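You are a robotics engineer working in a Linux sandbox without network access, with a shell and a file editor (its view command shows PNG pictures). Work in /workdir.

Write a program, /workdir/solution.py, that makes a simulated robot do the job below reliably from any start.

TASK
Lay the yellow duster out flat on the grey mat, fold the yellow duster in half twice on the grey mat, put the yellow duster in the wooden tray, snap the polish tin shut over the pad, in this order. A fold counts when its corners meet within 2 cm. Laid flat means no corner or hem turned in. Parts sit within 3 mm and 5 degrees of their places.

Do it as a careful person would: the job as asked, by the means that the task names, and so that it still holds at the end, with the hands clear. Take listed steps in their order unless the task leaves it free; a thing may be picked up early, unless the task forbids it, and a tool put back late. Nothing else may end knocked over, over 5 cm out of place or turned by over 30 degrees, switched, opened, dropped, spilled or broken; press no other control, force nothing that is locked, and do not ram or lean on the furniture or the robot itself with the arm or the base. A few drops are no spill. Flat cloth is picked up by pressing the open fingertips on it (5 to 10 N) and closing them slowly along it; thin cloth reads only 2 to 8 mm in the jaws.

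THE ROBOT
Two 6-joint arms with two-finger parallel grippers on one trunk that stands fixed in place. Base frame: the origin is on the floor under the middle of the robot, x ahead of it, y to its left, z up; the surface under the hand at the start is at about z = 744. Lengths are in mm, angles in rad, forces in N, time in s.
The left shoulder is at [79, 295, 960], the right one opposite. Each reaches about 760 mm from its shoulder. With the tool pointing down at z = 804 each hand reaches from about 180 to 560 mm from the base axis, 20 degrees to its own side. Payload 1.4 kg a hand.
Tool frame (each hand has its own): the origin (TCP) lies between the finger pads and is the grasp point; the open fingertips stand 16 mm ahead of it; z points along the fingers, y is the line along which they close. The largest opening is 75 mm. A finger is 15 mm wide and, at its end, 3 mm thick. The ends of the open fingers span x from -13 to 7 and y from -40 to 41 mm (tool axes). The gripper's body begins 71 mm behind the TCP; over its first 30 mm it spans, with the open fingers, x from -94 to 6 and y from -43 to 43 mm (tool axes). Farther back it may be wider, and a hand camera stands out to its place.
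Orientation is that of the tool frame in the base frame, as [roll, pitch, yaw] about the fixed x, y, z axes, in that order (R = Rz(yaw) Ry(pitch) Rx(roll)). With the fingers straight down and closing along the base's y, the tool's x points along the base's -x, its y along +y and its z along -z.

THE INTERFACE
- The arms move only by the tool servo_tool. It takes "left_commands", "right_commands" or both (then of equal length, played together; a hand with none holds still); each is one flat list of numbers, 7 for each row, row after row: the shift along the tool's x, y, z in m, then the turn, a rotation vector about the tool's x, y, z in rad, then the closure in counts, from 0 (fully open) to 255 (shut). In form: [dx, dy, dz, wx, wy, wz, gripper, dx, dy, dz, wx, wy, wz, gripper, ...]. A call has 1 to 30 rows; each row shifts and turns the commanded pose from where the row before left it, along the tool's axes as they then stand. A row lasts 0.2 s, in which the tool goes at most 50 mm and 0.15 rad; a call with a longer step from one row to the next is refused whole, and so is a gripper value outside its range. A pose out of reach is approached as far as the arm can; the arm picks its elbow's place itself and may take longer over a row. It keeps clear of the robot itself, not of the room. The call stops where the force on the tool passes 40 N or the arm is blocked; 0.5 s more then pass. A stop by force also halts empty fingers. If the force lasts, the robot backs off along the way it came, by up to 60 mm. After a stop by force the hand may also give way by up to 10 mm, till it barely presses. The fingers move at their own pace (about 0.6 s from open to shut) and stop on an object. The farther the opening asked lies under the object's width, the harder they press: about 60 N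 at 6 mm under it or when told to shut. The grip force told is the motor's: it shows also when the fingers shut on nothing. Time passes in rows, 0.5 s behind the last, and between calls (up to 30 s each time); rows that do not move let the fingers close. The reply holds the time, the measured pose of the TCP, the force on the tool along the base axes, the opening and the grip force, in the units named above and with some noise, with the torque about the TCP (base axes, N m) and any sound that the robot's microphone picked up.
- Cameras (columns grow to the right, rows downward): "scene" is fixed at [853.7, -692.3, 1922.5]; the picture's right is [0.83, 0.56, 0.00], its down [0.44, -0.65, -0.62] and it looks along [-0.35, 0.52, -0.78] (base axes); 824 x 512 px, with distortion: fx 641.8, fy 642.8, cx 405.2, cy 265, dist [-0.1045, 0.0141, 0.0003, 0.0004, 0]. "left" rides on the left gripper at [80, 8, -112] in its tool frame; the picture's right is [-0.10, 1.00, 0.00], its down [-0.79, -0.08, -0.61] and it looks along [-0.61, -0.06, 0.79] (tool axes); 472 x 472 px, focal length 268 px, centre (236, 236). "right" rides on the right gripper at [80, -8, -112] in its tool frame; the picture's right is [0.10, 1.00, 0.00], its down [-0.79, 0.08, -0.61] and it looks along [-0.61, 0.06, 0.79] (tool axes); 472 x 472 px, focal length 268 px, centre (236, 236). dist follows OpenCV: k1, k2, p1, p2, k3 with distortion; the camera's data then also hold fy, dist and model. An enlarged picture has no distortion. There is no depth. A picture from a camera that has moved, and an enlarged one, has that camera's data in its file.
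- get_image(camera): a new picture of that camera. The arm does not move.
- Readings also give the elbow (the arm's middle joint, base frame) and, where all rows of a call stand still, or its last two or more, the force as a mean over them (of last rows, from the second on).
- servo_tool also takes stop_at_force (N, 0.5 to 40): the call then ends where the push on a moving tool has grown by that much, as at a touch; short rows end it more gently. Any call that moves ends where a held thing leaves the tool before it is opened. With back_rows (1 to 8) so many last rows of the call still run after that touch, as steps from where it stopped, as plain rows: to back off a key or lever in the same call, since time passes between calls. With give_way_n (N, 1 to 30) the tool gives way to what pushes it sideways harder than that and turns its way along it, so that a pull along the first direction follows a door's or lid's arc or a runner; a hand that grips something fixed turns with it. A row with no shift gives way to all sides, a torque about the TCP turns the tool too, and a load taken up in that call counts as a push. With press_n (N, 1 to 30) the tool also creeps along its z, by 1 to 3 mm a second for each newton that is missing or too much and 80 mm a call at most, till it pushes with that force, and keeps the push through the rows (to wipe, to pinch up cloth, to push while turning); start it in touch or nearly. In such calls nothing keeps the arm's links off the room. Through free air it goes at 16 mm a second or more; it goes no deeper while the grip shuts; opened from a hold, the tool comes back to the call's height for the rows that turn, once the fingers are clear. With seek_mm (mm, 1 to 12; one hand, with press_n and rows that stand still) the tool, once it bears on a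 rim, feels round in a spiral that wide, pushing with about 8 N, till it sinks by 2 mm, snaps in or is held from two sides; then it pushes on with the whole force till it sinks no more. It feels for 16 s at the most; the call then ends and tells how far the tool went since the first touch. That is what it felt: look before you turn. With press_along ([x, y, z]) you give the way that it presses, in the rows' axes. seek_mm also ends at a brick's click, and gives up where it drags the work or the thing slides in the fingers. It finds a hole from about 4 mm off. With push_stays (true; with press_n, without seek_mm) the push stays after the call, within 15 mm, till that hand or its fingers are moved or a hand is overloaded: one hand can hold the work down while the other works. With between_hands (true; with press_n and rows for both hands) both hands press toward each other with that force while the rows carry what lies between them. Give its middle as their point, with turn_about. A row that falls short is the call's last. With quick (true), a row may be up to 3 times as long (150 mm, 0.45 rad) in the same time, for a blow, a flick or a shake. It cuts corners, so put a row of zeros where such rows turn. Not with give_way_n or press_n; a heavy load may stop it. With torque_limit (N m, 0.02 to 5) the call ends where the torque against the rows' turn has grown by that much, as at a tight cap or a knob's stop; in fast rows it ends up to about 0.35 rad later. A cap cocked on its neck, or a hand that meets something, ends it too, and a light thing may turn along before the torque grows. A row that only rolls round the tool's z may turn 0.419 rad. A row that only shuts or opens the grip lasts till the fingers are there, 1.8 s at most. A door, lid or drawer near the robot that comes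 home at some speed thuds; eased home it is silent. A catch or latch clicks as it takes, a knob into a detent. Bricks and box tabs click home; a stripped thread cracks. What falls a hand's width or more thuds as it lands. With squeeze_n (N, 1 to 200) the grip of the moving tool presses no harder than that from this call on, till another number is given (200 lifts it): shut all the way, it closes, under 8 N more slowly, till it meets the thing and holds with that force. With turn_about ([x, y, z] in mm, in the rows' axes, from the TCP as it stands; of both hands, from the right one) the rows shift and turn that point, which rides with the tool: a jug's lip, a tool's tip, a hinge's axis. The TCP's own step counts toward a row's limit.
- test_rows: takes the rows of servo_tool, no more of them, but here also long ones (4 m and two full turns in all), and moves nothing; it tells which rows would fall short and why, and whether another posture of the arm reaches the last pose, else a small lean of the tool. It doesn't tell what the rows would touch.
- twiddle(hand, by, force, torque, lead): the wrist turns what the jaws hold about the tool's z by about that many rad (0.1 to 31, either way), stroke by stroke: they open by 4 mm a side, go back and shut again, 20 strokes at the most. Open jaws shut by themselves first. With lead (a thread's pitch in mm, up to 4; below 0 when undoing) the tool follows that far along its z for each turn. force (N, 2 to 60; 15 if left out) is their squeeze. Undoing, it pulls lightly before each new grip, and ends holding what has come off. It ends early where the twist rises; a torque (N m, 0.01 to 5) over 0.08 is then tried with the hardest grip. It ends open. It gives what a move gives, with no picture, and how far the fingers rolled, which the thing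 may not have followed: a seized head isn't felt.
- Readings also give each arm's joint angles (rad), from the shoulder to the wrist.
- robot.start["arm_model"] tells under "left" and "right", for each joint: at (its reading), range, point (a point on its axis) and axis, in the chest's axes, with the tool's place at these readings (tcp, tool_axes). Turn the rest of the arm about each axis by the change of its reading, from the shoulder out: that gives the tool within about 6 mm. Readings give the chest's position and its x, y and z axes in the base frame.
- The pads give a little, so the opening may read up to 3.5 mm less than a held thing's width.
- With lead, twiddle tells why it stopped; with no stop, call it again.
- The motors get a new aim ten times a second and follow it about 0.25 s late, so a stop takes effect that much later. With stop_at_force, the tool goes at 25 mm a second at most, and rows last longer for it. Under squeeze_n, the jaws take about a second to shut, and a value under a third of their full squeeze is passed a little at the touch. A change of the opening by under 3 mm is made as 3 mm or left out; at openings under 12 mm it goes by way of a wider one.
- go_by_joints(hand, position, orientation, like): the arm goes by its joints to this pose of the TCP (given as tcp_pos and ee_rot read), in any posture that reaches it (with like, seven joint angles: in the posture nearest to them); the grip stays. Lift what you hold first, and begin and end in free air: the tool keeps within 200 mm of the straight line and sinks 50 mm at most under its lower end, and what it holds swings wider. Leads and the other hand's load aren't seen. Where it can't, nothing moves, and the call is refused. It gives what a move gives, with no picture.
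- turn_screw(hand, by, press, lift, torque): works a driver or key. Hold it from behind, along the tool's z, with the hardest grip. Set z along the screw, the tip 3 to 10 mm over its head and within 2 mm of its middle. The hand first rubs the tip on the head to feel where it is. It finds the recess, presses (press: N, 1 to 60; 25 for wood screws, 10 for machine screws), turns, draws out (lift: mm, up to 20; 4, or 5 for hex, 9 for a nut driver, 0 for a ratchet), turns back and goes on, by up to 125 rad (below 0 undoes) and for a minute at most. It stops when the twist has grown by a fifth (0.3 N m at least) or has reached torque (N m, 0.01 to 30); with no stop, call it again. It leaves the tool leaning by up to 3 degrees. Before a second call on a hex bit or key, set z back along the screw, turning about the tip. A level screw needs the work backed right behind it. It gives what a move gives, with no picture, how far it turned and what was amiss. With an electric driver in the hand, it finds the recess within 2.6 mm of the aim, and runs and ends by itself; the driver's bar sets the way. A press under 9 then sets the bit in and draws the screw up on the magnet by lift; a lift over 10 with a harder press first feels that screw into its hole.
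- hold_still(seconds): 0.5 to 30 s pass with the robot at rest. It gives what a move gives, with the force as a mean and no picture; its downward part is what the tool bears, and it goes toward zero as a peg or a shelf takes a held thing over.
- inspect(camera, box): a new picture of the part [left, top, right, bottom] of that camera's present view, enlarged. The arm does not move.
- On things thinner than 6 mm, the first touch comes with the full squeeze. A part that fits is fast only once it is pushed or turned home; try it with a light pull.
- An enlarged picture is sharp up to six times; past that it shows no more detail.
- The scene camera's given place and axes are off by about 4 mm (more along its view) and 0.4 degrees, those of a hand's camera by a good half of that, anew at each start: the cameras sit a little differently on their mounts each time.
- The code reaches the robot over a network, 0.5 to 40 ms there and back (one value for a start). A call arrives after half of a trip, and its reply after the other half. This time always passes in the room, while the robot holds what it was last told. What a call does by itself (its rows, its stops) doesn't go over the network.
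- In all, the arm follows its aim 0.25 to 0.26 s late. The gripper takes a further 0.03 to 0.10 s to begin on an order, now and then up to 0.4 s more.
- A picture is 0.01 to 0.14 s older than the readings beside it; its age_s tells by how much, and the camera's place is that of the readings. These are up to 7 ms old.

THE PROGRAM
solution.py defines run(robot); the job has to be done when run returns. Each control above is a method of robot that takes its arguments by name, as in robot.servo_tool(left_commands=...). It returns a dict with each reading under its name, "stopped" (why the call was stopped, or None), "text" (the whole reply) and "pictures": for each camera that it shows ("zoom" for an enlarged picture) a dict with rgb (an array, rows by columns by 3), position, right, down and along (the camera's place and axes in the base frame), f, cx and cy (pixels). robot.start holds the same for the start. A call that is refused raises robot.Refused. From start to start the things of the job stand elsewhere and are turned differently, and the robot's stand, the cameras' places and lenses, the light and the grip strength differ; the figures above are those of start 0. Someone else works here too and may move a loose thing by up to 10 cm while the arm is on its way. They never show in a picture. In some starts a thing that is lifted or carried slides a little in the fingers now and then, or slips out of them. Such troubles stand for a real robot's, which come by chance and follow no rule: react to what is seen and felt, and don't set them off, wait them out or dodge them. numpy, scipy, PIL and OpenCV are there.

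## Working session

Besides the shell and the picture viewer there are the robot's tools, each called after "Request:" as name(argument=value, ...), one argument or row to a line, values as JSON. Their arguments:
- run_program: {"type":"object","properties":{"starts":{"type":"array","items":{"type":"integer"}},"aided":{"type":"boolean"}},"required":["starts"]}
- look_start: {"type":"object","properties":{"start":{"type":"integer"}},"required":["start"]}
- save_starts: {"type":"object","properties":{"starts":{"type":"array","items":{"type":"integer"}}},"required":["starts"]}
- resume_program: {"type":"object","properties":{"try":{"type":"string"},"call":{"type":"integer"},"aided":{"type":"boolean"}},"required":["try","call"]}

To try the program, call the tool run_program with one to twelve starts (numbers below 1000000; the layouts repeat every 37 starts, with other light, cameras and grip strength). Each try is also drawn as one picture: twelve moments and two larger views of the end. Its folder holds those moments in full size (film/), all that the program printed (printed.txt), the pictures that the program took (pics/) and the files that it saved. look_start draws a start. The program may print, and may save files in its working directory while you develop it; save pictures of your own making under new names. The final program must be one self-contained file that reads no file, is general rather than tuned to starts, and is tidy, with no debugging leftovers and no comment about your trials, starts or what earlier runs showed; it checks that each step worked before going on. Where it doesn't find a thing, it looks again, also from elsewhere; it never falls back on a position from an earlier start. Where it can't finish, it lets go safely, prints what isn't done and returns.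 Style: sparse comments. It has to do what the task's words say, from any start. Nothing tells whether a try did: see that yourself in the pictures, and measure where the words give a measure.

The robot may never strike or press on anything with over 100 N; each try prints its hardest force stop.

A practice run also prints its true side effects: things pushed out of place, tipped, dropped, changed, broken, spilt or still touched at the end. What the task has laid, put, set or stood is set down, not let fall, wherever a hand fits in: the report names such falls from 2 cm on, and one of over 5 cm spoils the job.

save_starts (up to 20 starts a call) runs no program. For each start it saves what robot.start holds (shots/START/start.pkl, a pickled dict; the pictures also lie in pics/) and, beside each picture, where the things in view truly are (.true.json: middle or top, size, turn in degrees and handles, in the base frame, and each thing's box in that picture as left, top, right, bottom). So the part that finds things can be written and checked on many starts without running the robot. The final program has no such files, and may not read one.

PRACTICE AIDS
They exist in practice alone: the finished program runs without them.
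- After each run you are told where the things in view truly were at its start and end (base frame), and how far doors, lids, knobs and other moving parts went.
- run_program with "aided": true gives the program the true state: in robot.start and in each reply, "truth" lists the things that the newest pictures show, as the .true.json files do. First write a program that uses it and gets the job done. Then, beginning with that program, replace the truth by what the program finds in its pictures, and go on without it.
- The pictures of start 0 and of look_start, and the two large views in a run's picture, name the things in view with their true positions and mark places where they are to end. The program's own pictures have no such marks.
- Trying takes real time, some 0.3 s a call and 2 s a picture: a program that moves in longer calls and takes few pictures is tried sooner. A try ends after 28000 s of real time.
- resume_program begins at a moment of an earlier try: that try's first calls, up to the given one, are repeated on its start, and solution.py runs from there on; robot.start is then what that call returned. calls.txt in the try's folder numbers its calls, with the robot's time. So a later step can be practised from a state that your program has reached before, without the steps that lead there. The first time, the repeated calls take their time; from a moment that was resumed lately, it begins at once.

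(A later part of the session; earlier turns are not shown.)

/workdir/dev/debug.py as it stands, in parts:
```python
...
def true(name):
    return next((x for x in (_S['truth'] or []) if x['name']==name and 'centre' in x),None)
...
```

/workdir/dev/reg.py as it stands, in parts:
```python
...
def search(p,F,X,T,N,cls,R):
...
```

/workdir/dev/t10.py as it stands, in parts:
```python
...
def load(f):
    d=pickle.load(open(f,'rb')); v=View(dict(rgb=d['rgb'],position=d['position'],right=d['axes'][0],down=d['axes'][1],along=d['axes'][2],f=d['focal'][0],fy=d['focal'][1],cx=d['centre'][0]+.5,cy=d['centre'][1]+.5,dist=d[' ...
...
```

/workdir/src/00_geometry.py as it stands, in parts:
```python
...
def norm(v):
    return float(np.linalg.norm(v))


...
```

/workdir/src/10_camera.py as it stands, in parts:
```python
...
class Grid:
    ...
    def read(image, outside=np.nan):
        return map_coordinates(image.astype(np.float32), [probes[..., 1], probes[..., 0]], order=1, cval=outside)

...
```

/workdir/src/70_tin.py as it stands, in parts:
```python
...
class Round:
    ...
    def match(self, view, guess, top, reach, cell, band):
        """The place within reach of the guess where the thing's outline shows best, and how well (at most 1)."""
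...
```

```bash
cd /workdir; cat dev/seq.py dev/mt.py; ls runs/018_start0 | head -60; for s in 22 31 33; do echo "== $s"; grep -E "SURVEY|LAY|SETBACK|GAVE|STRIP|PACK|STOWED|FETCH|^pair|stretch" runs/018_start$s/log.txt | cut -c1-150 | sed -e 's/ err .*//' ; done
```

```text
import sys,re,glob,cv2,numpy as np
run,H=sys.argv[1],int(sys.argv[2]); rows=[]
for s in sys.argv[3:]:
    d=f'runs/{run}_start{s}'; L=[l for l in open(d+'/log.txt') if not l.startswith('  #')]; ims=[]; tag=''
    for i,l in enumerate(L):
        if l.startswith('NIP'): tag+=l.split()[1][0]+l.split()[2]+' '
        if l.startswith('SURVEY') and L[i-1].startswith('VIEW'):
            v=int(L[i-1].split()[1])
            if v==1: continue
            im=cv2.resize(cv2.imread(f'{d}/v{v:02d}.jpg')[110:450,100:470],(H*37//34,H),interpolation=cv2.INTER_AREA)
            cv2.putText(im,f'{s} v{v} {tag}',(3,14),0,.45,(255,255,255),1); ims.append(im); tag=''
    if ims: rows.append(np.hstack(ims))
if len(rows)>6:
    W=max(r.shape[1] for r in rows); rows=[np.pad(r,((0,0),(0,W-r.shape[1]),(0,0))) for r in rows]; rows+=[rows[0]*0]*(len(rows)%2)
    rows=[np.hstack(rows[i:i+2]) for i in range(0,len(rows),2)]
W=max(r.shape[1] for r in rows)
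cv2.imwrite('view/a.jpg',np.vstack([np.pad(r,((0,0),(0,W-r.shape[1]),(0,0))) for r in rows]))
import sys,glob,cv2,numpy as np,os
# mt.py out H cols files...
out,H,cols=sys.argv[1],int(sys.argv[2]),int(sys.argv[3]); fs=sys.argv[4:]
ims=[]
for f in fs:
    i=cv2.imread(f); i=cv2.resize(i,(int(i.shape[1]*H/i.shape[0]),H),interpolation=cv2.INTER_AREA)
    cv2.putText(i,f.replace('runs/','').replace('start','').replace('.jpg','').replace('.png',''),(3,14),0,.45,(255,255,255),1); ims.append(i)
rows=[np.hstack(ims[i:i+cols]) for i in range(0,len(ims),cols)]
W=max(r.shape[1] for r in rows)
cv2.imwrite(out,np.vstack([np.pad(r,((0,0),(0,W-r.shape[1]),(0,0))) for r in rows]))
calib.txt
calls.txt
film
film.png
k18.jpg
k18.pkl
k19.jpg
k19.pkl
k20.jpg
k20.pkl
k21.jpg
k21.pkl
k22.jpg
k22.pkl
k23.jpg
k23.pkl
k24.jpg
k24.pkl
k25.jpg
k25.pkl
k26.jpg
k26.pkl
k27.jpg
k27.pkl
k28.jpg
k28.pkl
k29.jpg
k29.pkl
k30.jpg
k30.pkl
k31.jpg
k31.pkl
k32.jpg
k32.pkl
k33.jpg
k33.pkl
k34.jpg
k34.pkl
k35.jpg
k35.pkl
k36.jpg
k36.pkl
log.txt
o01.pkl
o02.pkl
o03.pkl
o04.pkl
o06.pkl
o07.pkl
o09.pkl
o10.pkl
o12.pkl
o13.pkl
o15.pkl
o16.pkl
pics
printed.txt
solution.py
v01.jpg
v02.jpg
== 22
SURVEY 0 lengths [167.6 201.9 146.1 181.6] dent 56.82 area 0.23 yaw -11.31
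FETCH right [457.4 -36.6] [ 20.4 -84.2]
SURVEY 1 lengths [224.1 251.5 232.2 182. ] dent 78.16 area 0.34 yaw -8.3
pair [543.5  24.2] [ 417.  -165.2] q 0.92 0.09 links 0.0 0.0 clear 43.82 False
SETBACK the duster slipped out of the fingers
SURVEY 2 lengths [159.9 106.1 124.9 215.5] dent 27.11 area 0.17 yaw -52.48
FETCH right [491.5 -31.7] [-46.9 -89. ]
SURVEY 3 lengths [199.4 197.3 209.   43.6] dent 23.82 area 0.17 yaw 25.0
pair [439.7  51.4] [ 362.5 -151.2] q 0.45 0.41 links 0.0 0.01 clear 39.81 True
stretch 239.66 3.38
LAY toward None
SURVEY 4 lengths [363.4 172.8 139.7 148.2] dent 53.45 area 0.19 yaw -0.69
pair [343.6 116.5] [ 306.4 -184. ] q 0.27 0.33 links 0.0 0.12 clear 91.24 True
stretch 284.9 3.2
LAY toward None
SURVEY 5 lengths [304.5  49.7 261.4 156.7] dent 43.41 area 0.22 yaw -26.47
pair [461.   51.3] [ 395.3 -168.1] q 0.85 0.24 links 0.35 0.07 clear 37.86 True
stretch 333.8 4.62
LAY away None
SETBACK the duster does not lie flat
GAVE UP the duster does not lie flat
SETBACK the tin is not where it was
SETBACK the pad is not in sight
SETBACK the pad is not in sight
SETBACK the pad is not in sight
== 31
SURVEY 0 lengths [132.3 140.8 185.1 155.8] dent 38.55 area 0.19 yaw 7.67
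FETCH right [443.9 -12.3] [   5.3 -119.2]
SURVEY 1 lengths [266.2 296.1 209.3 254.9] dent 61.26 area 0.49 yaw 39.85
pair [386.6  79.6] [ 435.1 -206.2] q 0.23 0.45 links 0.04 0.07 clear 74.04 True
stretch 290.6 3.94
LAY toward None
SURVEY 2 lengths [342.6 198.9 353.9 141.4] dent 23.78 area 0.52 yaw 4.32
pair [472.8 152.6] [ 507.8 -193. ] q 0.97 1.0 links 0.8 0.84 clear 191.63 True
stretch 314.44 3.82
LAY away None
SURVEY 3 lengths [343.  227.7 356.9 226.5] dent 9.78 area 0.7 yaw 2.56
pair [381.6 152.6] [ 372.4 -187.1] q 0.73 0.74 links 0.29 0.29 clear 177.6 True
stretch 317.22 3.24
LAY toward None
SURVEY 4 lengths [356.6 231.4 339.  225.7] dent 9.97 area 0.7 yaw 0.82
pair [592.6 140.7] [ 588.6 -188.2] q 0.93 0.19 links 0.93 0.19 clear 148.25 True
stretch 306.26 3.82
LAY away None
SURVEY 5 lengths [342.7 221.3 358.7 208.2] dent 5.74 area 0.67 yaw 0.95
pair [400.  130.8] [ 408.9 -207.9] q 0.96 0.73 links 0.84 0.72 clear 177.67 True
stretch 310.73 3.75
LAY full True
SETBACK the duster does not lie flat
GAVE UP the duster does not lie flat
SETBACK the tin is not where it was
SETBACK the pad is not in sight
SETBACK the pad is not in sight
SETBACK the pad is not in sight
== 33
SURVEY 0 lengths [126.2 199.  159.5 201.2] dent 39.51 area 0.23 yaw 42.84
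pair [487.6  -9. ] [ 344.8 -169.5] q 0.0 0.0 links 0.0 0.0 clear 41.16 True
stretch 332.58 3.07
LAY toward None
SURVEY 1 lengths [297.2 189.5 420.3 112.4] dent 139.96 area 0.27 yaw 29.42
pair [ 434.1 -206.6] [ 391.4 -422.4] q 0.48 0.25 links 0.0 0.05 clear 76.34 True
SETBACK the duster slipped out of the fingers
SURVEY 2 lengths [170.9 167.1  77.3 141.2] dent 23.38 area 0.15 yaw 14.92
FETCH left [ 410.  -184.9] [-31.8  49.1]
SURVEY 3 lengths [140.6 205.  152.8 167.9] dent 60.26 area 0.2 yaw -9.17
FETCH right [ 522.7 -153.5] [ 48.2 -59.9]
SURVEY 4 lengths [161.  249.9  98.1 249.8] dent 26.74 area 0.26 yaw -39.08
pair [444.1 -70.8] [ 591.2 -284.2] q 0.39 0.4 links 0.01 0.0 clear 73.03 True
stretch 289.89 3.85
LAY away None
SURVEY 5 lengths [ 54.3 420.8 333.7 204.8] dent 104.35 area 0.41 yaw -37.65
pair [405.1 -31.8] [ 440.8 -255.9] q 0.89 0.79 links 0.36 0.37 clear 64.59 True
stretch 207.26 3.5
LAY toward None
SETBACK the duster does not lie flat
GAVE UP the duster does not lie flat
SETBACK the tin is not where it was
SETBACK the pad is not in sight
SETBACK the pad is not in sight
SETBACK the pad is not in sight
```

```bash
cd /workdir; cat > dev/seq.py <<'E'
import sys,re,glob,cv2,numpy as np
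# seq.py RUN H starts... : the survey views of each start in a row
run,H=sys.argv[1],int(sys.argv[2]); rows=[]
for s in sys.argv[3:]:
    d=f'runs/{run}_start{s}'; L=[l for l in open(d+'/log.txt') if not l.startswith('  #')]; ims=[]; last=None
    for i,l in enumerate(L):
        if l.startswith('VIEW'): last=int(l.split()[1])
        if l.startswith(('SURVEY','STRIP','PACK','STOWED')):
            im=cv2.resize(cv2.imread(f'{d}/v{last:02d}.jpg')[70:470,60:490],(H*43//40,H),interpolation=cv2.INTER_AREA)
            cv2.putText(im,f'{s} v{last} {l.split()[0]}',(3,14),0,.45,(255,255,255),1); ims.append(im)
        if l.startswith(('LAY','FETCH','SETBACK')) and ims:
            cv2.putText(ims[-1],' '.join(l.split()[:3])[:26],(3,H-6-14*l.startswith('SET')),0,.42,(0,255,255),1)
    if ims: rows+=[np.hstack(ims[i:i+8]) for i in range(0,len(ims),8)]
W=max(r.shape[1] for r in rows)
cv2.imwrite('view/a.jpg',np.vstack([np.pad(r,((0,0),(0,W-r.shape[1]),(0,0))) for r in rows]))
E
python3 dev/seq.py 018 260 0 2 31 1 8 9
```

```text
(no output)
```

View /workdir/view/a.jpg

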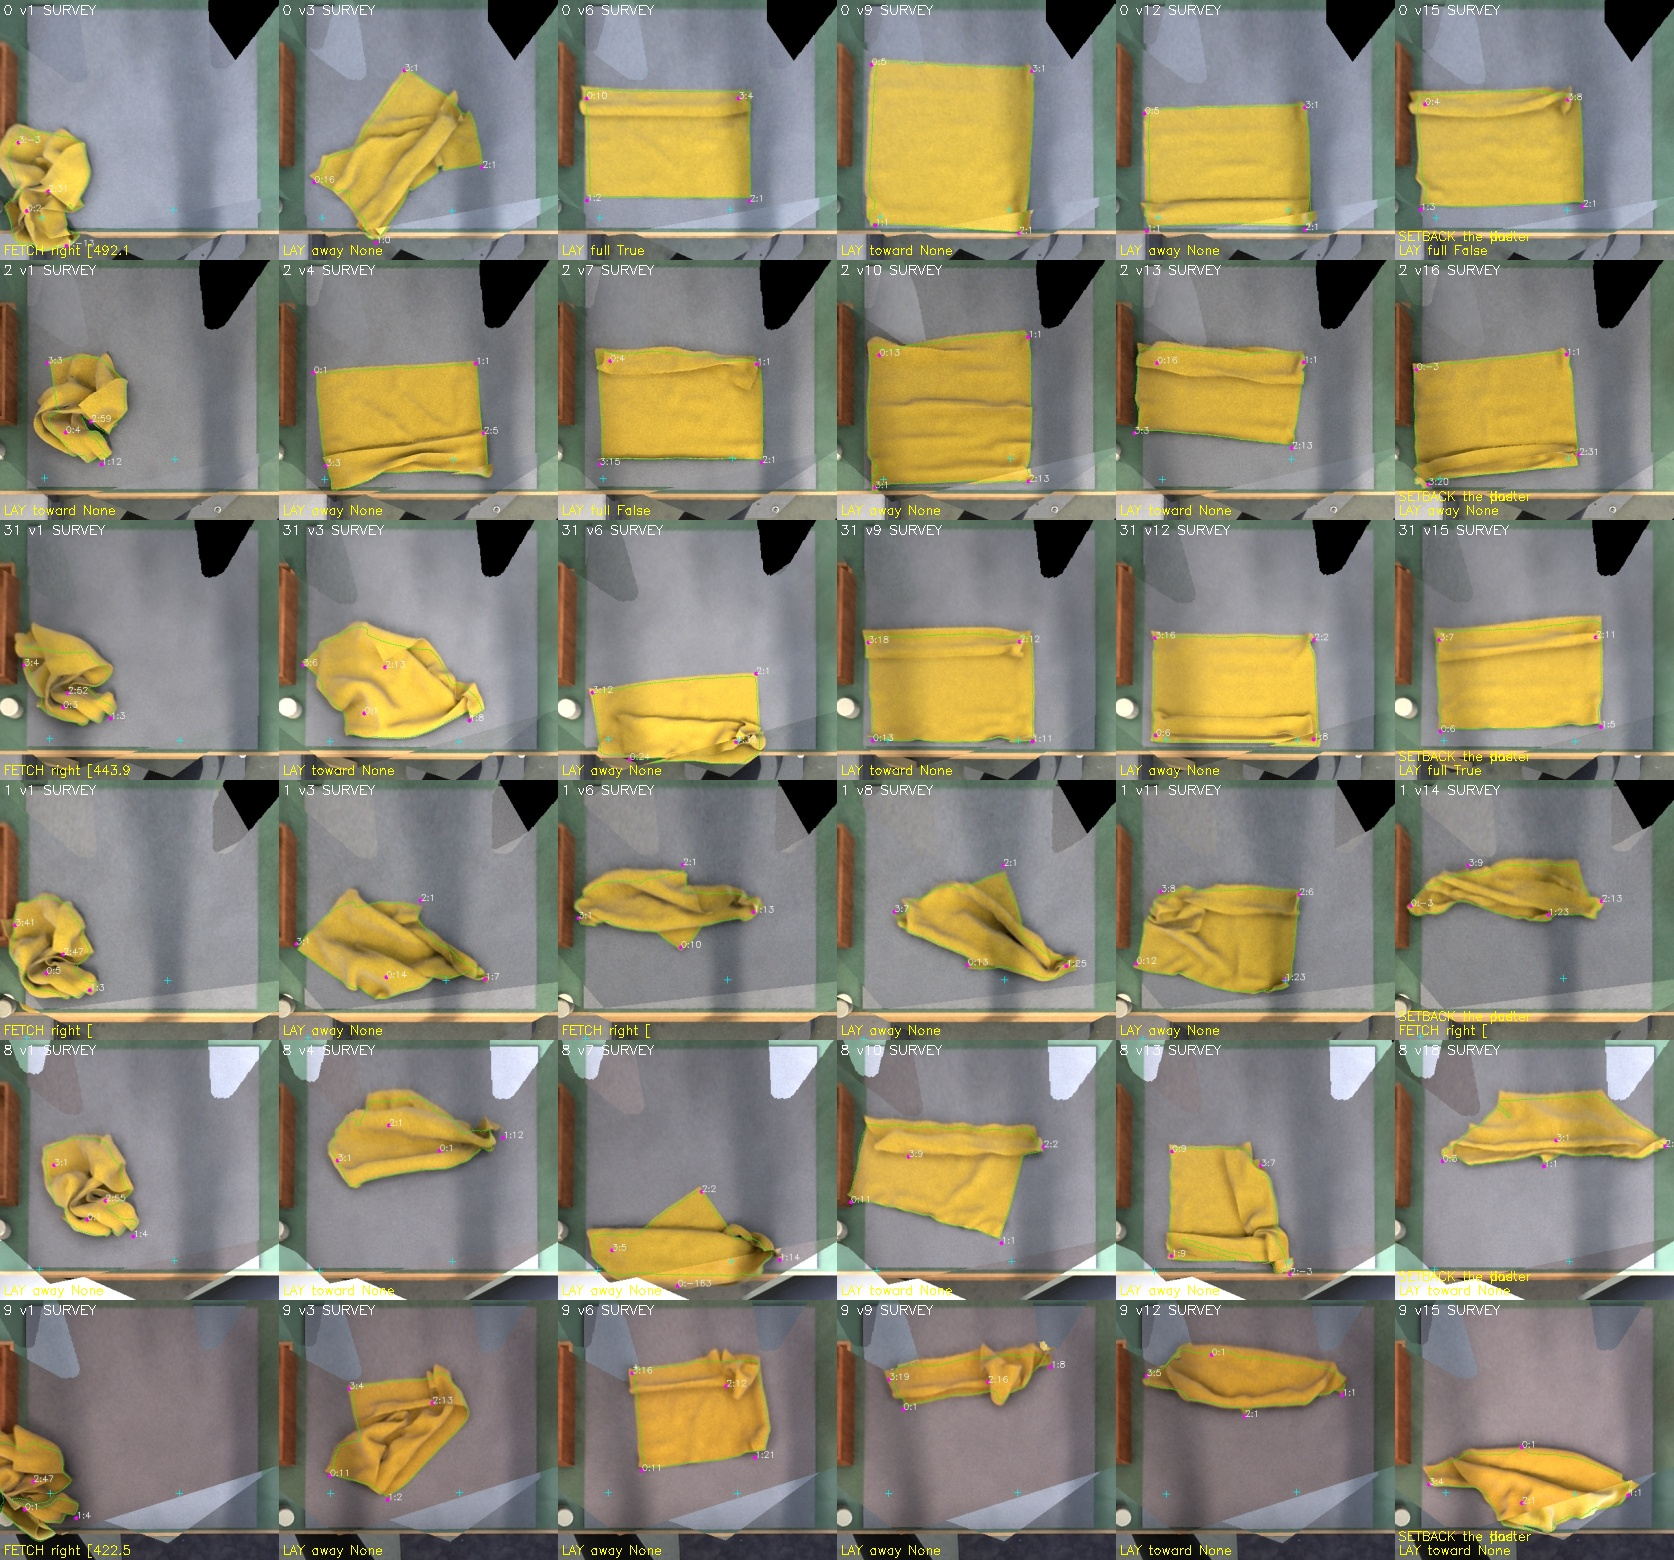

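```bash
cd /workdir; which gcc cc g++ clang tcc; python3 -c "import numba" ; nproc; free -g; python3 - <<'E'
import glob,re,numpy as np
for f in sorted(glob.glob('runs/*/log.txt')):
    for l in open(f):
        m=re.match(r'VIEW (\d+).*corners (\[.*\]) open ([\d.]+)',l)
        if m and float(m[3])>0.95:
            C=np.array(eval(m[2]),float); print(f[5:18],m[1],m[3],np.linalg.norm(C-np.roll(C,1,0),axis=1).round(),(C[:,2]-744))
E
```

```text
2
               total        used        free      shared  buff/cache   available
Mem:               3           0           3           0           0           3
Swap:              0           0           0
018_start0/lo 9 0.99 [345. 347. 311. 349.] [5. 1. 1. 1.]
018_start0/lo 10 0.99 [345. 347. 311. 349.] [5. 1. 1. 1.]which: no gcc in (/usr/local/sbin:/usr/local/bin:/usr/sbin:/usr/bin:/sbin:/bin)
which: no cc in (/usr/local/sbin:/usr/local/bin:/usr/sbin:/usr/bin:/sbin:/bin)
which: no g++ in (/usr/local/sbin:/usr/local/bin:/usr/sbin:/usr/bin:/sbin:/bin)
which: no clang in (/usr/local/sbin:/usr/local/bin:/usr/sbin:/usr/bin:/sbin:/bin)
which: no tcc in (/usr/local/sbin:/usr/local/bin:/usr/sbin:/usr/bin:/sbin:/bin)
Traceback (most recent call last):
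  File "<string>", line 1, in <module>
    import numba
ModuleNotFoundError: No module named 'numba'
```

```bash
cd /workdir; python3 - <<'E'
import glob,re,numpy as np
for f in sorted(glob.glob('runs/*/log.txt')):
    last=None
    for l in open(f):
        m=re.search(r'corners (\[\[.*?\]\]) open ([\d.]+)',l)
        if m and float(m[2])>0.9 and m[1]!=last:
            last=m[1]
            C=np.array(eval(m[1]),float); print(f[5:18],l[:12],m[2],np.linalg.norm(C-np.roll(C,-1,0),axis=1).round(),np.linalg.norm(C[:2]-C[2:],axis=1).round(),(C[:,2]-744))
E
python3 dev/mt.py view/a.jpg 501 3 runs/018_start0/v09.jpg runs/018_start0/v10.jpg runs/018_start2/v10.jpg runs/018_start0/v12.jpg runs/018_start31/v12.jpg runs/018_start31/v15.jpg; python3 -c "
import json,glob
print([x for x in json.load(open(glob.glob('/workdir/shots/0/pics/*scene*.true.json')[0])) ][:1] if 0 else open(glob.glob('/workdir/shots/0/**/*scene*.true.json',recursive=True)[0]).read()[:900])"
```

```text
014_start11/l VIEW 21 #147 0.94 [350. 349. 283. 289.] [485. 403.] [ 2. 16.  0.  3.]
014_start11/l SNAP 23 G 2. 0.92 [347. 347. 284. 288.] [485. 399.] [ 1. 16. -2.  3.]
014_start11/l SNAP 24 C 4. 0.91 [346. 347. 284. 273.] [474. 399.] [ 2. 16. -1.  3.]
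018_start0/lo VIEW 9 #102  0.99 [347. 311. 349. 345.] [482. 474.] [5. 1. 1. 1.]
{"time_s": 0.0, "things": [{"name": "yellow duster", "centre": [376.0, 24.0, 762.0], "corners": [[481.0, -58.0, 758.0], [519.0, 92.0, 756.0], [355.0, 119.0, 752.0], [278.0, -29.0, 766.0]], "top_z": 800.0, "own_corners": [[350.0, 71.0, 746.0], [274.0, -15.0, 731.0], [392.0, 24.0, 775.0], [497.0, 88.0, 741.0]], "lies_open": 0.29, "box": [358, 254, 478, 340]}, {"name": "grey mat", "top": [545.0, -175.0, 744.0], "size": [496.0, 476.0], "yaw": -90.0}, {"name": "wooden tray", "top": [560.0, 220.0, 746.0], "size": [226.0, 226.0], "yaw": -90.0}, {"name": "polish tin", "centre": [387.0, 241.0, 763.0], "size": [54.0, 54.0, 46.0], "yaw": -81.0, "tilt": 0, "foot_top_z": [740.0, 786.0], "box": [450, 218, 474, 246]}, {"name": "round pad", "centre": [351.0, 147.0, 748.0], "size": [38.0, 38.0, 17.0], "yaw": 101.0, "tilt": 0, "foot_top_z": [740.0, 757.0], "box": [420, 247, 436, 262]}, {"name": "polish ti
```

View /workdir/view/a.jpg

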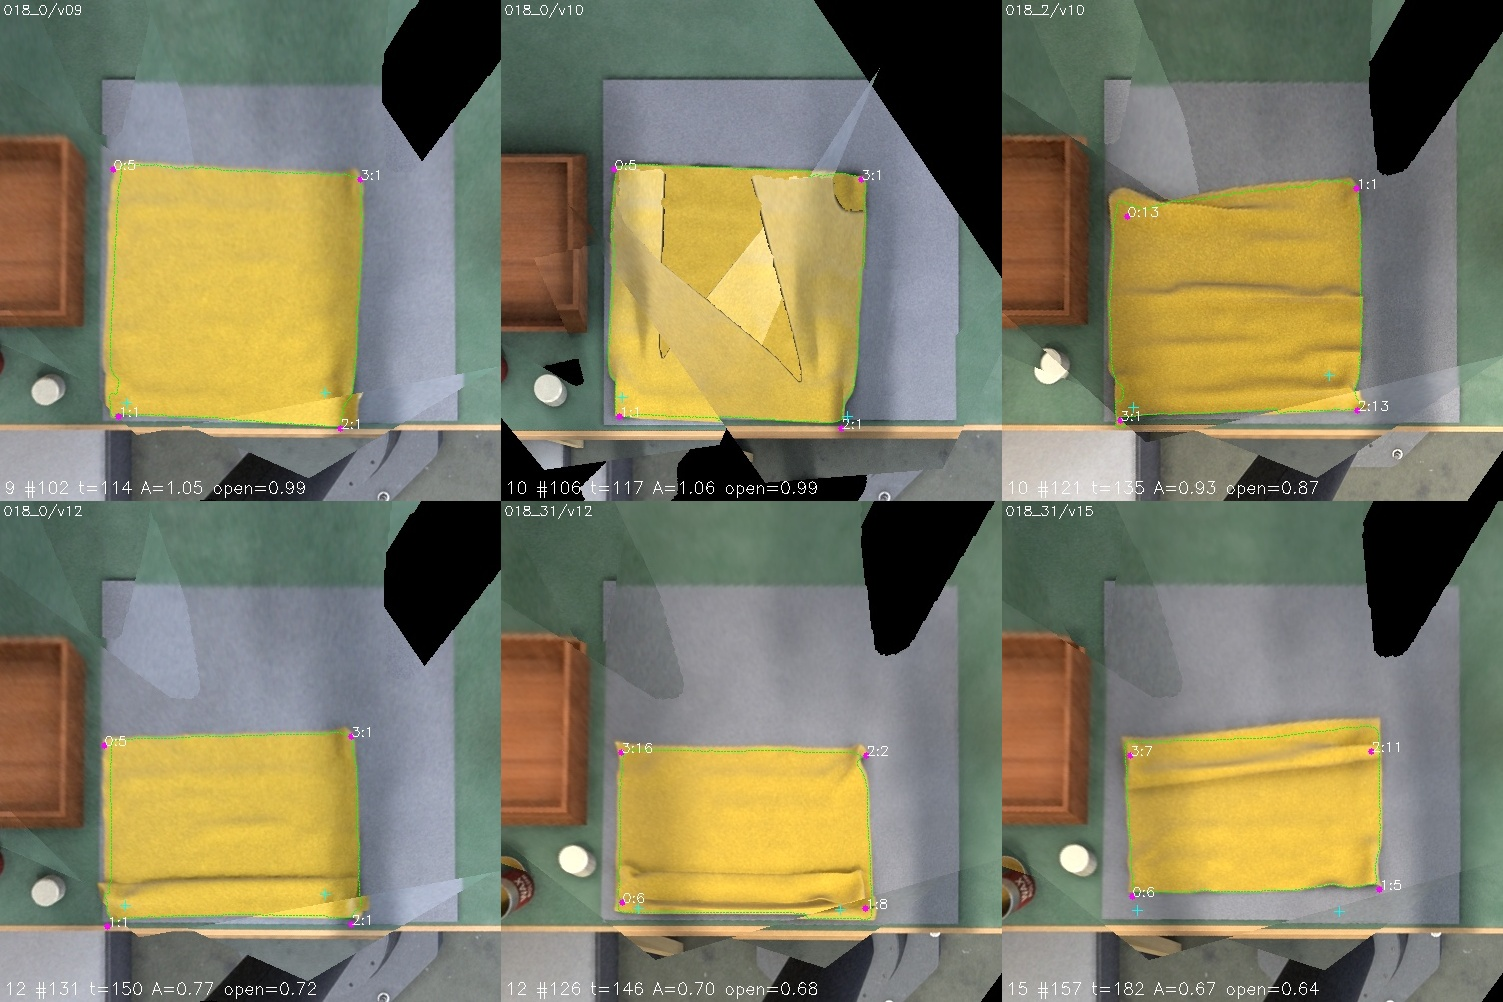

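```bash
cd /workdir; ls runs/018_start0/pics | grep png | sed -n 20,50p | tr '\n' ' '; echo; ls runs/018_start31/pics | grep png | sed -n 20,60p| tr '\n' ' '; echo; sed -n '/SURVEY 2/,/SURVEY 3/p' runs/018_start0/log.txt | cut -c1-200
```

```text
040_right.png 043_zoom.png 044_left.png 045_right.png 069_zoom.png 077_zoom.png 078_left.png 079_right.png 081_zoom.png 082_left.png 083_right.png 108_zoom.png 118_zoom.png 119_left.png 120_right.png 122_zoom.png 123_left.png 124_right.png 144_zoom.png 151_zoom.png 152_left.png 153_right.png 156_zoom.png 157_left.png 158_right.png 179_zoom.png 186_zoom.png 187_left.png 188_right.png 191_zoom.png 192_left.png 
041_right.png 044_zoom.png 045_left.png 046_right.png 066_zoom.png 074_zoom.png 075_left.png 076_right.png 078_zoom.png 079_left.png 080_right.png 102_zoom.png 109_zoom.png 110_left.png 111_right.png 114_zoom.png 115_left.png 116_right.png 137_zoom.png 144_zoom.png 145_left.png 146_right.png 149_zoom.png 150_left.png 151_right.png 172_zoom.png 179_zoom.png 180_left.png 181_right.png 183_zoom.png 184_left.png 185_right.png 207_zoom.png 222_left.png 223_left.png 226_left.png 237_left.png 246_left.png 250_left.png 253_left.png 255_left.png 
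SURVEY 2 lengths [343.9 227.3 350.4 229.3] dent 3.43 area 0.7 yaw 1.22
pair [382.3  58.2] [ 379.6 -283.9] q 0.98 1.0 links 0.98 1.0 clear 180.5 True
  #68 servo_tool t=78.7 w=176 8  l[387, 40, 834] F[0, 1, 2] g75.0 r[380, -272, 833] F[-1, 0, 0] g74.6
VIEW 7 #71 t=79 A=0.71 corners [[592, 66, 754], [372, 66, 746], [370, -285, 745], [591, -261, 748]] open 0.67 top 766.0
  #72 servo_tool t=80.4 w=179 2  l[382, 40, 792] F[0, -1, 0] g40.0
  #73 servo_tool t=81.2 w=180 1  l[384, 41, 768] F[0, 0, 1] g40.0
  #74 servo_tool t=82.7 w=184 5 {'press_n': 8} l[383, 41, 763] F[0, 1, 9] g39.9
  #75 servo_tool t=83.7 w=187 2 {'press_n': 8} l[382, 41, 763] F[1, 0, 11] g39.9
  #76 servo_tool t=84.6 w=189 2 {'press_n': 8} l[383, 42, 764] F[1, 0, 9] g39.9
  #77 servo_tool t=85.5 w=192 2 {'press_n': 8} l[383, 42, 764] F[-2, 1, 8] g39.9
  #78 servo_tool t=87.5 w=198 7 {'press_n': 8} l[384, 29, 764] F[-1, 4, 10] g4.2
  #79 servo_tool t=88.2 w=201 1  l[384, 29, 764] F[-1, 4, 9] g4.2
NIP left => 4.2 at [390.7  49.7] err [-0.4 -0.2  2. ] att [ 0.8 -5.7  7.8]
  #80 servo_tool t=89.2 w=204 2  r[384, -270, 791] F[-1, 0, 1] g40.1
  #81 servo_tool t=90.0 w=206 1  r[385, -269, 768] F[-1, 0, 0] g40.1
  #82 servo_tool t=91.5 w=211 5 {'press_n': 8} r[384, -269, 760] F[-1, -1, 12] g40.0
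  #83 servo_tool t=92.5 w=213 2 {'press_n': 8} r[384, -270, 760] F[0, 0, 6] g40.1
  #84 servo_tool t=93.4 w=215 2 {'press_n': 8} r[384, -271, 760] F[1, 0, 10] g40.0
  #85 servo_tool t=94.3 w=219 2 {'press_n': 8} r[383, -269, 760] F[1, -2, 11] g40.0
  #86 servo_tool t=96.3 w=226 7 {'press_n': 8} r[383, -253, 760] F[1, -2, 8] g2.8
NIP right => 2.8 at [ 393.5 -271.8] err [ 0.   0.1 -2. ] att [ 0.  -5.7  0.1]
  #87 servo_tool t=97.8 w=231 2  l[386, 24, 825] F[0, 1, -1] g2.2 r[384, -252, 825] F[0, 1, 0] g2.6
  #88 servo_tool t=99.9 w=238 8  l[479, 24, 1150] F[-2, 1, -1] g2.2 r[480, -260, 1140] F[-2, 0, -1] g2.6
  #89 servo_tool t=100.7 w=240 1  r[481, -279, 1140] F[0, 1, 0] g2.6
  #90 servo_tool t=101.4 w=242 1  r[481, -293, 1141] F[-1, 3, -2] g2.6
  #91 servo_tool t=102.3 w=244 1  r[480, -299, 1142] F[-1, 4, -2] g2.8
stretch 313.57 3.5
SNAP 8 taut corners [[516, 27, 834], [474, 8, 1125], [475, -295, 1123], [511, -310, 843]] open 0.16 top 1149.0 [ 498.7   12.5 1131.4] [ 499.6 -301.  1128.1]
VARIANT fling True
LAY full True
  #93 servo_tool t=103.5 w=248 3  l[477, 35, 1167] F[1, -2, 2] g2.2 r[479, -277, 1158] F[1, 3, 1] g2.6
  #94 servo_tool t=105.7 w=254 8 {'quick': True} l[492, 27, 914] F[-2, -2, -1] g2.2 r[492, -281, 917] F[2, 3, 0] g2.6
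  #95 servo_tool t=107.6 w=260 7  l[330, 24, 767] F[1, -5, 4] g2.2 r[326, -278, 766] F[2, 6, 0] g2.6
  #96 servo_tool t=109.0 w=263 4 {'press_n': 4} l[330, 24, 766] F[0, -5, 3] g2.2 r[326, -278, 763] F[0, 6, 0] g2.6
  #97 servo_tool t=110.8 w=269 6 {'press_n': 4} l[322, 58, 765] F[1, -2, 3] g40.4 r[324, -312, 760] F[0, 0, 1] g39.8
opened [328.1  66.7 748.6] [ 332.4 -316.   742.8]
  #98 servo_tool t=111.9 w=271 3  l[318, 61, 853] F[-1, 0, -1] g40.3 r[324, -309, 848] F[0, -1, 0] g39.8
  #99 servo_tool t=113.9 w=273 7  l[318, 33, 1093] F[0, -1, 0] g75.0 r[337, -241, 1083] F[-1, -1, -1] g74.8
VIEW 9 #102 t=114 A=1.05 corners [[665, 53, 749], [318, 47, 745], [302, -264, 745], [650, -292, 745]] open 0.99 top 758.0
SURVEY 3 lengths [343.1 352.2 343.  347. ] dent 13.14 area 1.06 yaw -2.52
```

```bash
cd /workdir; python3 dev/mt.py view/a.jpg 472 4 runs/018_start0/pics/{123_left,124_right,157_left,158_right}.png runs/018_start31/pics/{115_left,116_right,184_left,185_right}.png runs/018_start0/v{05,08}.jpg runs/018_start31/v14.jpg
```

```text
(no output)
```

View /workdir/view/a.jpg

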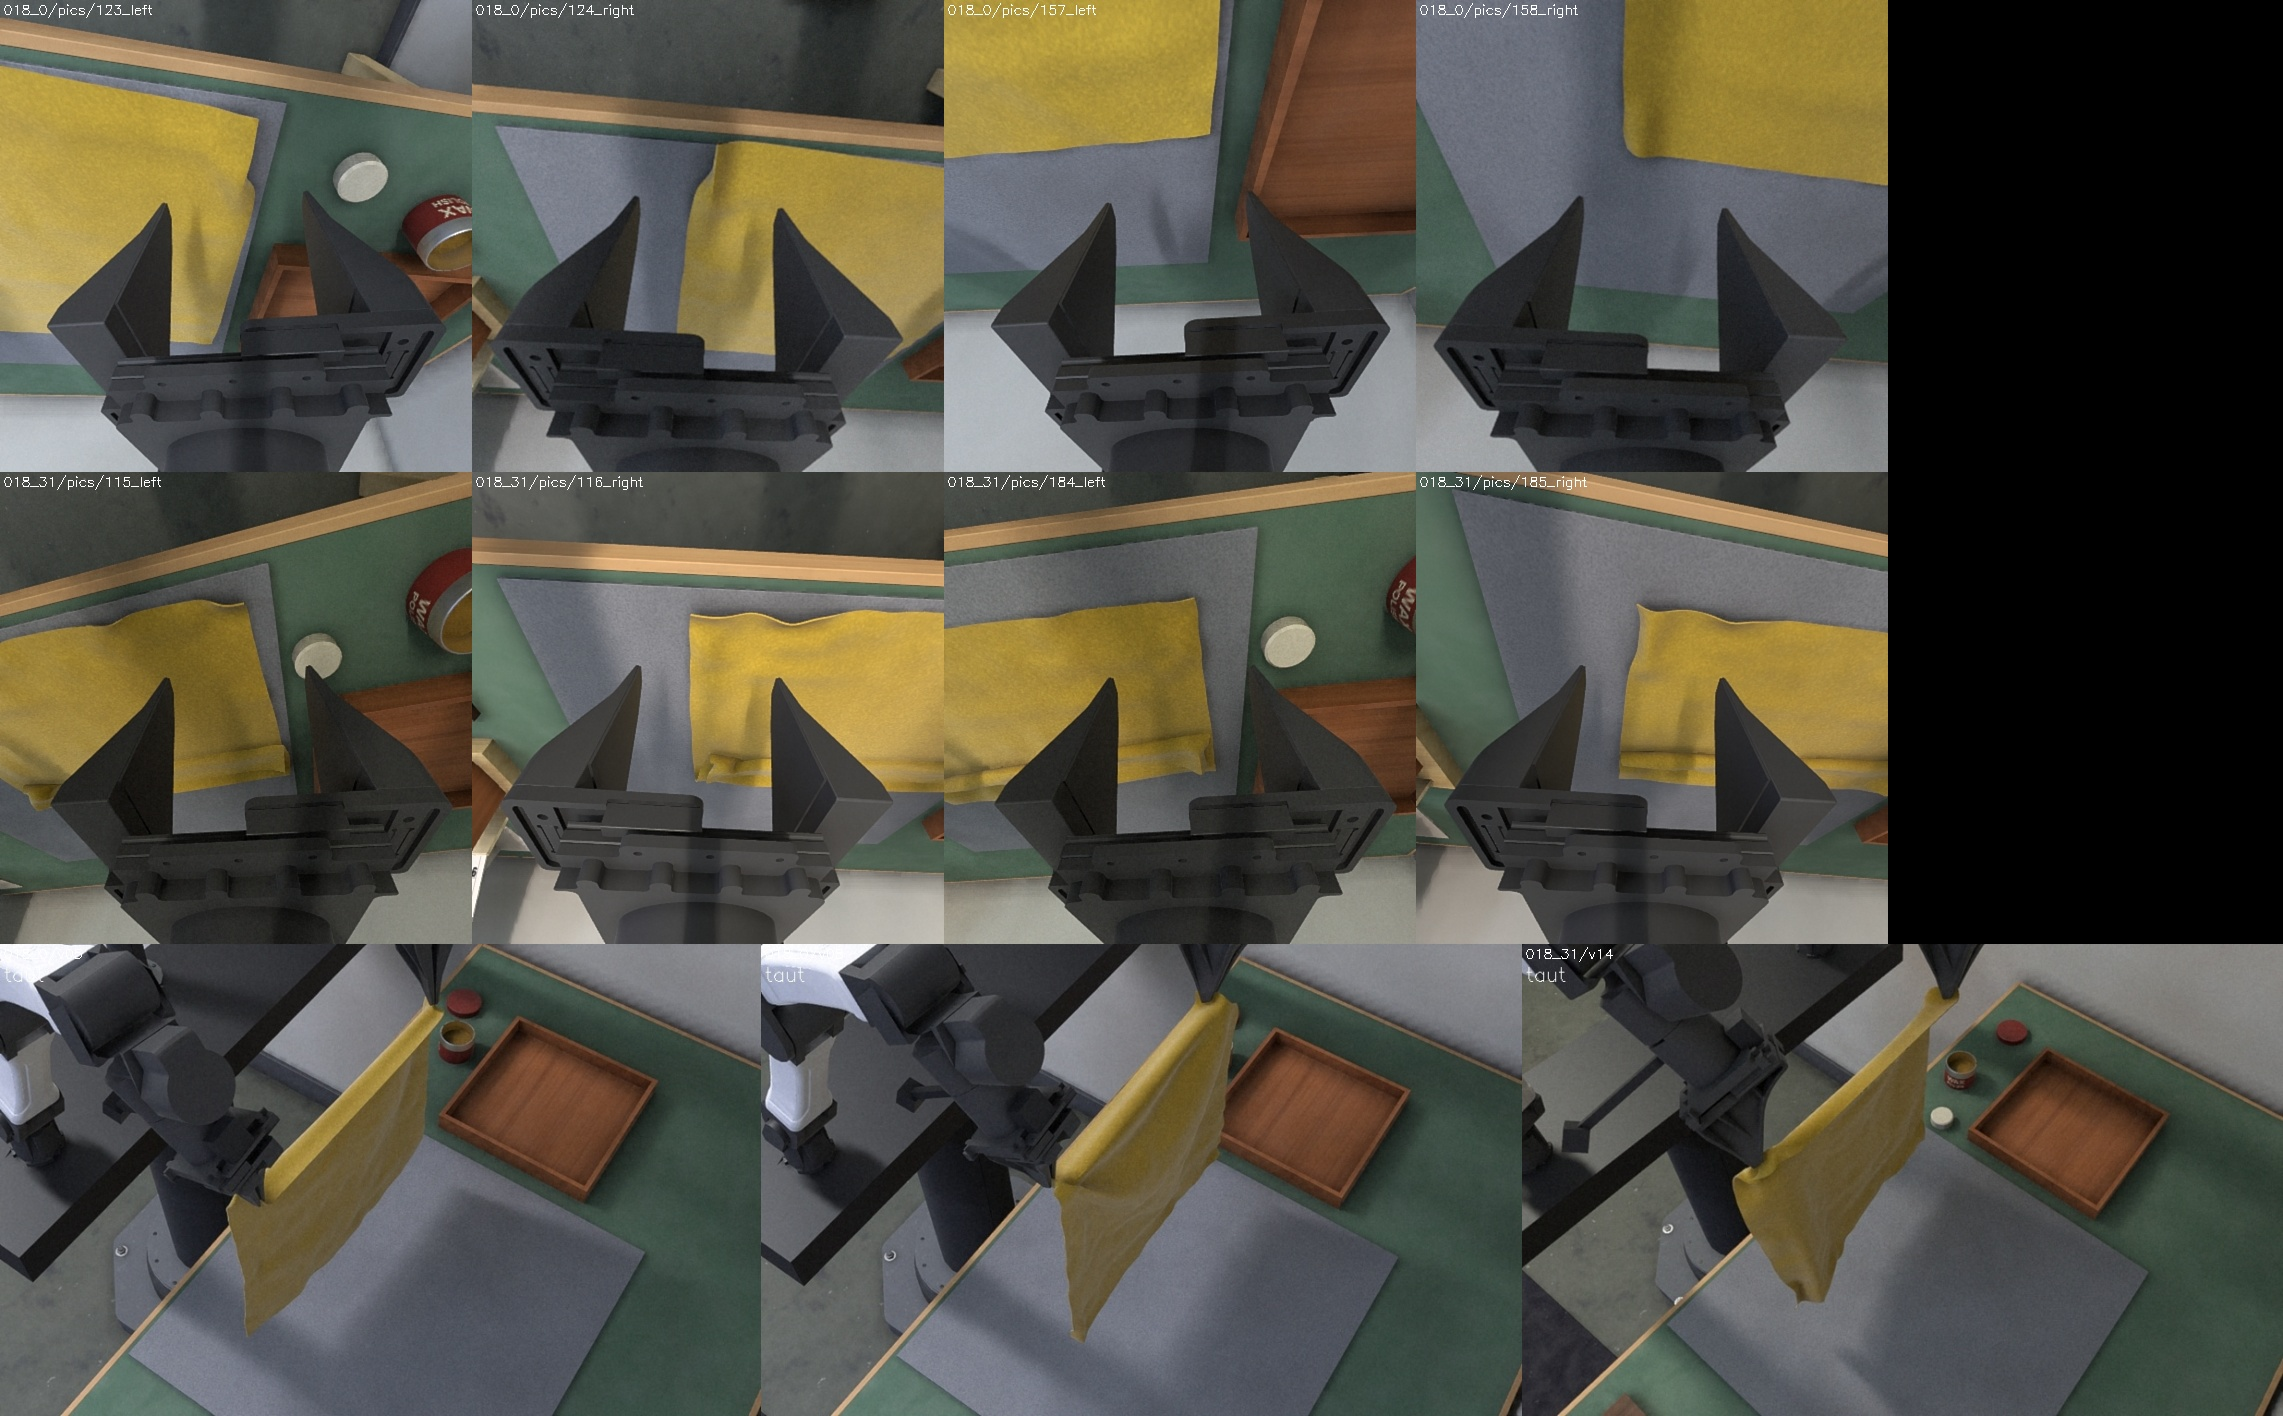

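```bash
cd /workdir; for s in 1 2 3 16; do echo "== $s"; sed -n '/GAVE UP/,$p' runs/018_start$s/log.txt | grep -vE "^  #|Traceback|^ +(File|\^|~)" | cut -c1-330 | head -22 | sed -e "s/'size.*'foot/ foot/g" -e "s/'box.*//"; done; sed -n '/GAVE UP/,$p' runs/018_start1/log.txt | grep -E "^  #" | cut -c1-200 | tail -48
```

```text
== 1
GAVE UP the duster does not lie flat
  locate pad [351.3  66.1] 0.88
  locate tin [425.6 134.6] 0.8
  locate pad [353.1  64.6] 0.91
touch pad [351.5  65.  736.2] [0.  2.2 9.5] [353.1  64.6]
held pad 29.2 depth 9.12
  locate tin [427.6 134.6] 0.92
SETBACK the pad is not in the fingers
  locate pad [487.1 126.1] 0.81
  locate tin [425.8 134.8] 0.75
  locate pad [478.1 126.3] 0.57
touch pad [477.7 126.2 741.2] [-1.7  0.   7.9] [478.1 126.3]
held pad 35.6 depth 11.21
  locate tin [424.8 133.8] 0.92
  locate pad [464.5 103.8] 0.4
in hand pad [0. 0.] False along x 0.0
pad down [424.2 133.9 785.3] [-0.3  0.6 -0.1] {'name': 'round pad', 'centre': [423.0, 139.0, 809.0],  foot_top_z': [740.0, 786.0]}
  locate tin [423.3 132.3] 0.68
  locate pad [425.8 136.1] 0.8
pad in {'name': 'round pad', 'centre': [437.0, 138.0, 774.0],  foot_top_z': [766.0, 783.0]}
  locate lid [413.6 259.1] 0.91
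  locate tin [423.6 132.3] 0.5
== 2
GAVE UP the duster does not lie flat
  locate pad [380.3 188.3] 0.9
  locate tin [364.8 296.8] 0.9
  locate pad [382.8 190.1] 0.95
touch pad [382.2 190.3 737.2] [-0.4  1.1 10.1] [382.8 190.1]
held pad 0.0 depth 9.63
SETBACK the pad is not in the fingers
  locate pad [388.6 247.1] 0.88
  locate tin [365.1 296.3] 0.89
  locate pad [389.1 249.6] 0.89
touch pad [390.4 248.9 737.1] [ 1.4  0.9 12.6] [389.1 249.6]
held pad 30.4 depth 9.44
  locate tin [363.8 297.8] 0.96
  locate pad [401.8 267.8] 0.46
in hand pad [0. 0.] False along x 0.0
pad down [365.7 298.3 779.7] [-1.4 -0.5  0. ] {'name': 'round pad', 'centre': [367.0, 299.0, 782.0],  foot_top_z': [740.0, 786.0]}
  locate tin [421.8 241.3] 0.36
SETBACK the tin is not where it was
  locate pad [493.3 276.1] 0.26
  locate tin [399.8 126.3] 0.3
  locate pad [553.7 627. ] 0.31
  locate tin [523.2 613. ] 0.35
== 3
GAVE UP the arm was stopped on its way
  locate pad [341.4 110.6] 0.84
  locate tin [275.9 227.4] 0.84
  locate pad [346.4 111.4] 0.92
touch pad [345.5 111.8 735. ] [ 1.1  1.  12.3] [346.4 111.4]
held pad 0.0 depth 9.42
SETBACK the pad is not in the fingers
  locate pad [323.1 173.6] 0.9
  locate tin [275.9 226.9] 0.84
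  locate pad [326.6 175.4] 0.96
touch pad [326.2 175.1 735.3] [0.2 0.1 7.9] [326.6 175.4]
held pad 31.0 depth 9.09
  locate tin [277.9 228.1] 0.91
  locate pad [310.7 198.7] 0.49
in hand pad [0. 0.] False along x 0.0
pad down [277.7 228.1 777.2] [-0.9  0.3 -0.4] {'name': 'round pad', 'centre': [270.0, 234.0, 777.0],  foot_top_z': [740.0, 786.0]}
  locate tin [351.4 185.6] 0.36
SETBACK the tin is not where it was
  locate pad [504.6 174.4] 0.32
  locate tin [474.6 185.9] 0.34
  locate pad [609.7 323.5] 0.33
  locate tin [576.2 331.2] 0.39
== 16
GAVE UP the duster does not lie flat
  locate pad [405.2 199.6] 0.9
  locate tin [408.9 402.3] 0.9
  locate pad [406.9 201.1] 0.96
touch pad [407.4 201.1 738.4] [-0.5  0.8  9. ] [406.9 201.1]
held pad 0.0 depth 9.15
SETBACK the pad is not in the fingers
  locate pad [428.9 246.8] 0.88
  locate tin [408.7 402.3] 0.9
  locate pad [430.4 249.1] 0.96
touch pad [429.7 249.8 738.1] [ 0.4  0.1 10.5] [430.4 249.1]
held pad 30.7 depth 9.43
  locate tin [407.2 404.8] 0.92
  locate pad [450.1 382.8] 0.46
in hand pad [0. 0.] False along x 0.0
pad down [406.5 404.7 780.3] [-1.7 -0.2  0.3] {'name': 'round pad', 'centre': [410.0, 402.0, 782.0],  foot_top_z': [740.0, 786.0]}
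  locate tin [477.2 360.3] 0.38
SETBACK the tin is not where it was
  locate pad [610.9 247.3] 0.29
  locate tin [295.4 115.6] 0.36
  locate pad [640.1 388.4] 0.34
  locate tin [621.3 376.4] 0.42
  #197 servo_tool t=235.6 w=525 7  l[527, 100, 848] F[-2, 1, 1] g59.2
  #199 servo_tool t=236.9 w=526 4  l[483, 127, 782] F[0, 0, 0] g59.2
  #200 servo_tool t=237.7 w=527 1  l[483, 126, 765] F[0, 0, 0] g59.2
  #201 servo_tool t=239.2 w=529 5 {'press_n': 8} l[483, 125, 760] F[-2, 0, 8] g58.8
  #202 servo_tool t=239.9 w=530 1  l[484, 125, 763] F[0, 0, 0] g59.2
  #203 servo_tool t=240.7 w=530 1  l[483, 126, 765] F[2, -1, -1] g59.2
  #204 servo_tool t=241.4 w=531 1  l[483, 125, 769] F[1, 0, 0] g59.2
  #205 servo_tool t=243.8 w=533 2 {'squeeze_n': 10} l[484, 124, 772] F[2, -2, 2] g35.6
  #206 servo_tool t=245.7 w=535 4  l[480, 126, 868] F[0, 0, 0] g30.4
  #207 servo_tool t=246.6 w=537 2  l[469, 109, 872] F[2, -2, 0] g30.4
  #209 servo_tool t=247.7 w=539 2  l[430, 134, 832] F[2, -2, 0] g30.4
  #210 servo_tool t=248.4 w=539 1  l[429, 132, 832] F[1, 0, -1] g30.4
  #211 servo_tool t=249.1 w=541 1  l[429, 132, 833] F[1, 0, -1] g30.4
  #212 servo_tool t=249.8 w=541 1  l[432, 132, 810] F[0, 0, 1] g30.4
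  #213 servo_tool t=250.6 w=542 1  l[429, 133, 804] F[0, 1, 0] g30.4
  #214 servo_tool t=251.7 w=543 2  l[428, 134, 803] F[1, 0, 0] g42.4
  #215 servo_tool t=252.8 w=544 3  l[428, 133, 849] F[0, 0, -1] g42.4
  #216 servo_tool t=254.0 w=545 3  l[468, 107, 873] F[-2, 1, 0] g42.4
  #218 servo_tool t=255.8 w=547 6  l[374, 187, 1019] F[-1, 1, 0] g75.2
  #220 servo_tool t=257.3 w=549 4  l[417, 292, 1034] F[0, 0, 0] g75.2
  #223 servo_tool t=258.2 w=550 1  l[417, 292, 1034] F[0, 0, 0] g75.2
  #224 servo_tool t=260.0 w=552 6  l[466, 249, 846] F[-2, 0, 0] g75.2
  #226 servo_tool t=261.4 w=553 4  l[422, 254, 780] F[-1, 1, 0] g75.2
  #227 servo_tool t=262.1 w=554 1  l[420, 254, 766] F[-1, 1, 0] g75.2
  #228 servo_tool t=263.7 w=555 5 {'press_n': 8} l[420, 254, 754] F[0, 2, 9] g74.8
  #229 servo_tool t=264.4 w=555 1  l[420, 254, 755] F[2, 0, 9] g74.8
  #230 servo_tool t=265.1 w=556 1  l[420, 255, 756] F[1, 1, -1] g75.2
  #231 servo_tool t=265.9 w=556 1  l[420, 255, 756] F[1, 0, 0] g75.2
  #232 servo_tool t=267.6 w=558 2 {'squeeze_n': 30} l[421, 255, 756] F[1, 0, 3] g56.8
  #233 servo_tool t=268.9 w=559 4  l[419, 256, 867] F[-1, 0, -1] g56.8
  #234 servo_tool t=270.5 w=561 5  l[476, 123, 869] F[-1, 1, 0] g56.8
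  #236 servo_tool t=271.5 w=562 2  l[428, 138, 817] F[1, 0, 1] g56.8
  #237 servo_tool t=272.3 w=564 1  l[430, 136, 818] F[0, 1, 0] g56.8
  #238 servo_tool t=273.0 w=565 1  l[431, 134, 820] F[0, 0, 0] g56.8
  #239 servo_tool t=273.7 w=566 1  l[430, 134, 809] F[0, 0, 1] g56.8
  #240 servo_tool t=274.5 w=567 1  l[429, 135, 806] F[-1, 0, 0] g56.8
  #241 servo_tool t=275.2 w=567 1  l[428, 136, 805] F[1, -1, 0] g56.8
  #242 servo_tool t=283.3 w=578 8 {'press_n': 25, 'seek_mm': 5} l[425, 134, 795] F[1, 0, 4] g56.4 the left tool went since the first touch: [-2.8, -1.2, -8.4] stopped in row 8 (left hand): it sank and
  #243 servo_tool t=284.2 w=579 1  l[425, 135, 793] F[0, 0, 1] g74.4
  #244 servo_tool t=285.2 w=580 2  l[427, 134, 840] F[-1, 0, 0] g74.4
  #245 servo_tool t=286.3 w=581 3  l[478, 127, 875] F[-2, 0, 0] g74.4
  #247 servo_tool t=287.6 w=582 3  l[423, 137, 839] F[0, 1, 0] g44.4
  #248 servo_tool t=288.3 w=583 1  l[427, 132, 817] F[0, 1, 0] g24.4
  #249 servo_tool t=289.1 w=584 1  l[425, 132, 814] F[-2, 1, 0] g24.4
  #250 servo_tool t=290.6 w=585 5 {'press_n': 8} l[424, 132, 811] F[0, 0, 7] g24.4
  #251 servo_tool t=292.7 w=587 8 {'press_n': 30} l[420, 133, 806] F[2, 1, 30] g24.4
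  #252 servo_tool t=293.9 w=588 3  l[428, 132, 852] F[1, 0, 0] g24.4
  #253 servo_tool t=296.2 w=590 9  l[335, 322, 1059] F[0, 0, -1] g75.2 r[333, -329, 1059] F[1, 0, 1] g74.8
```

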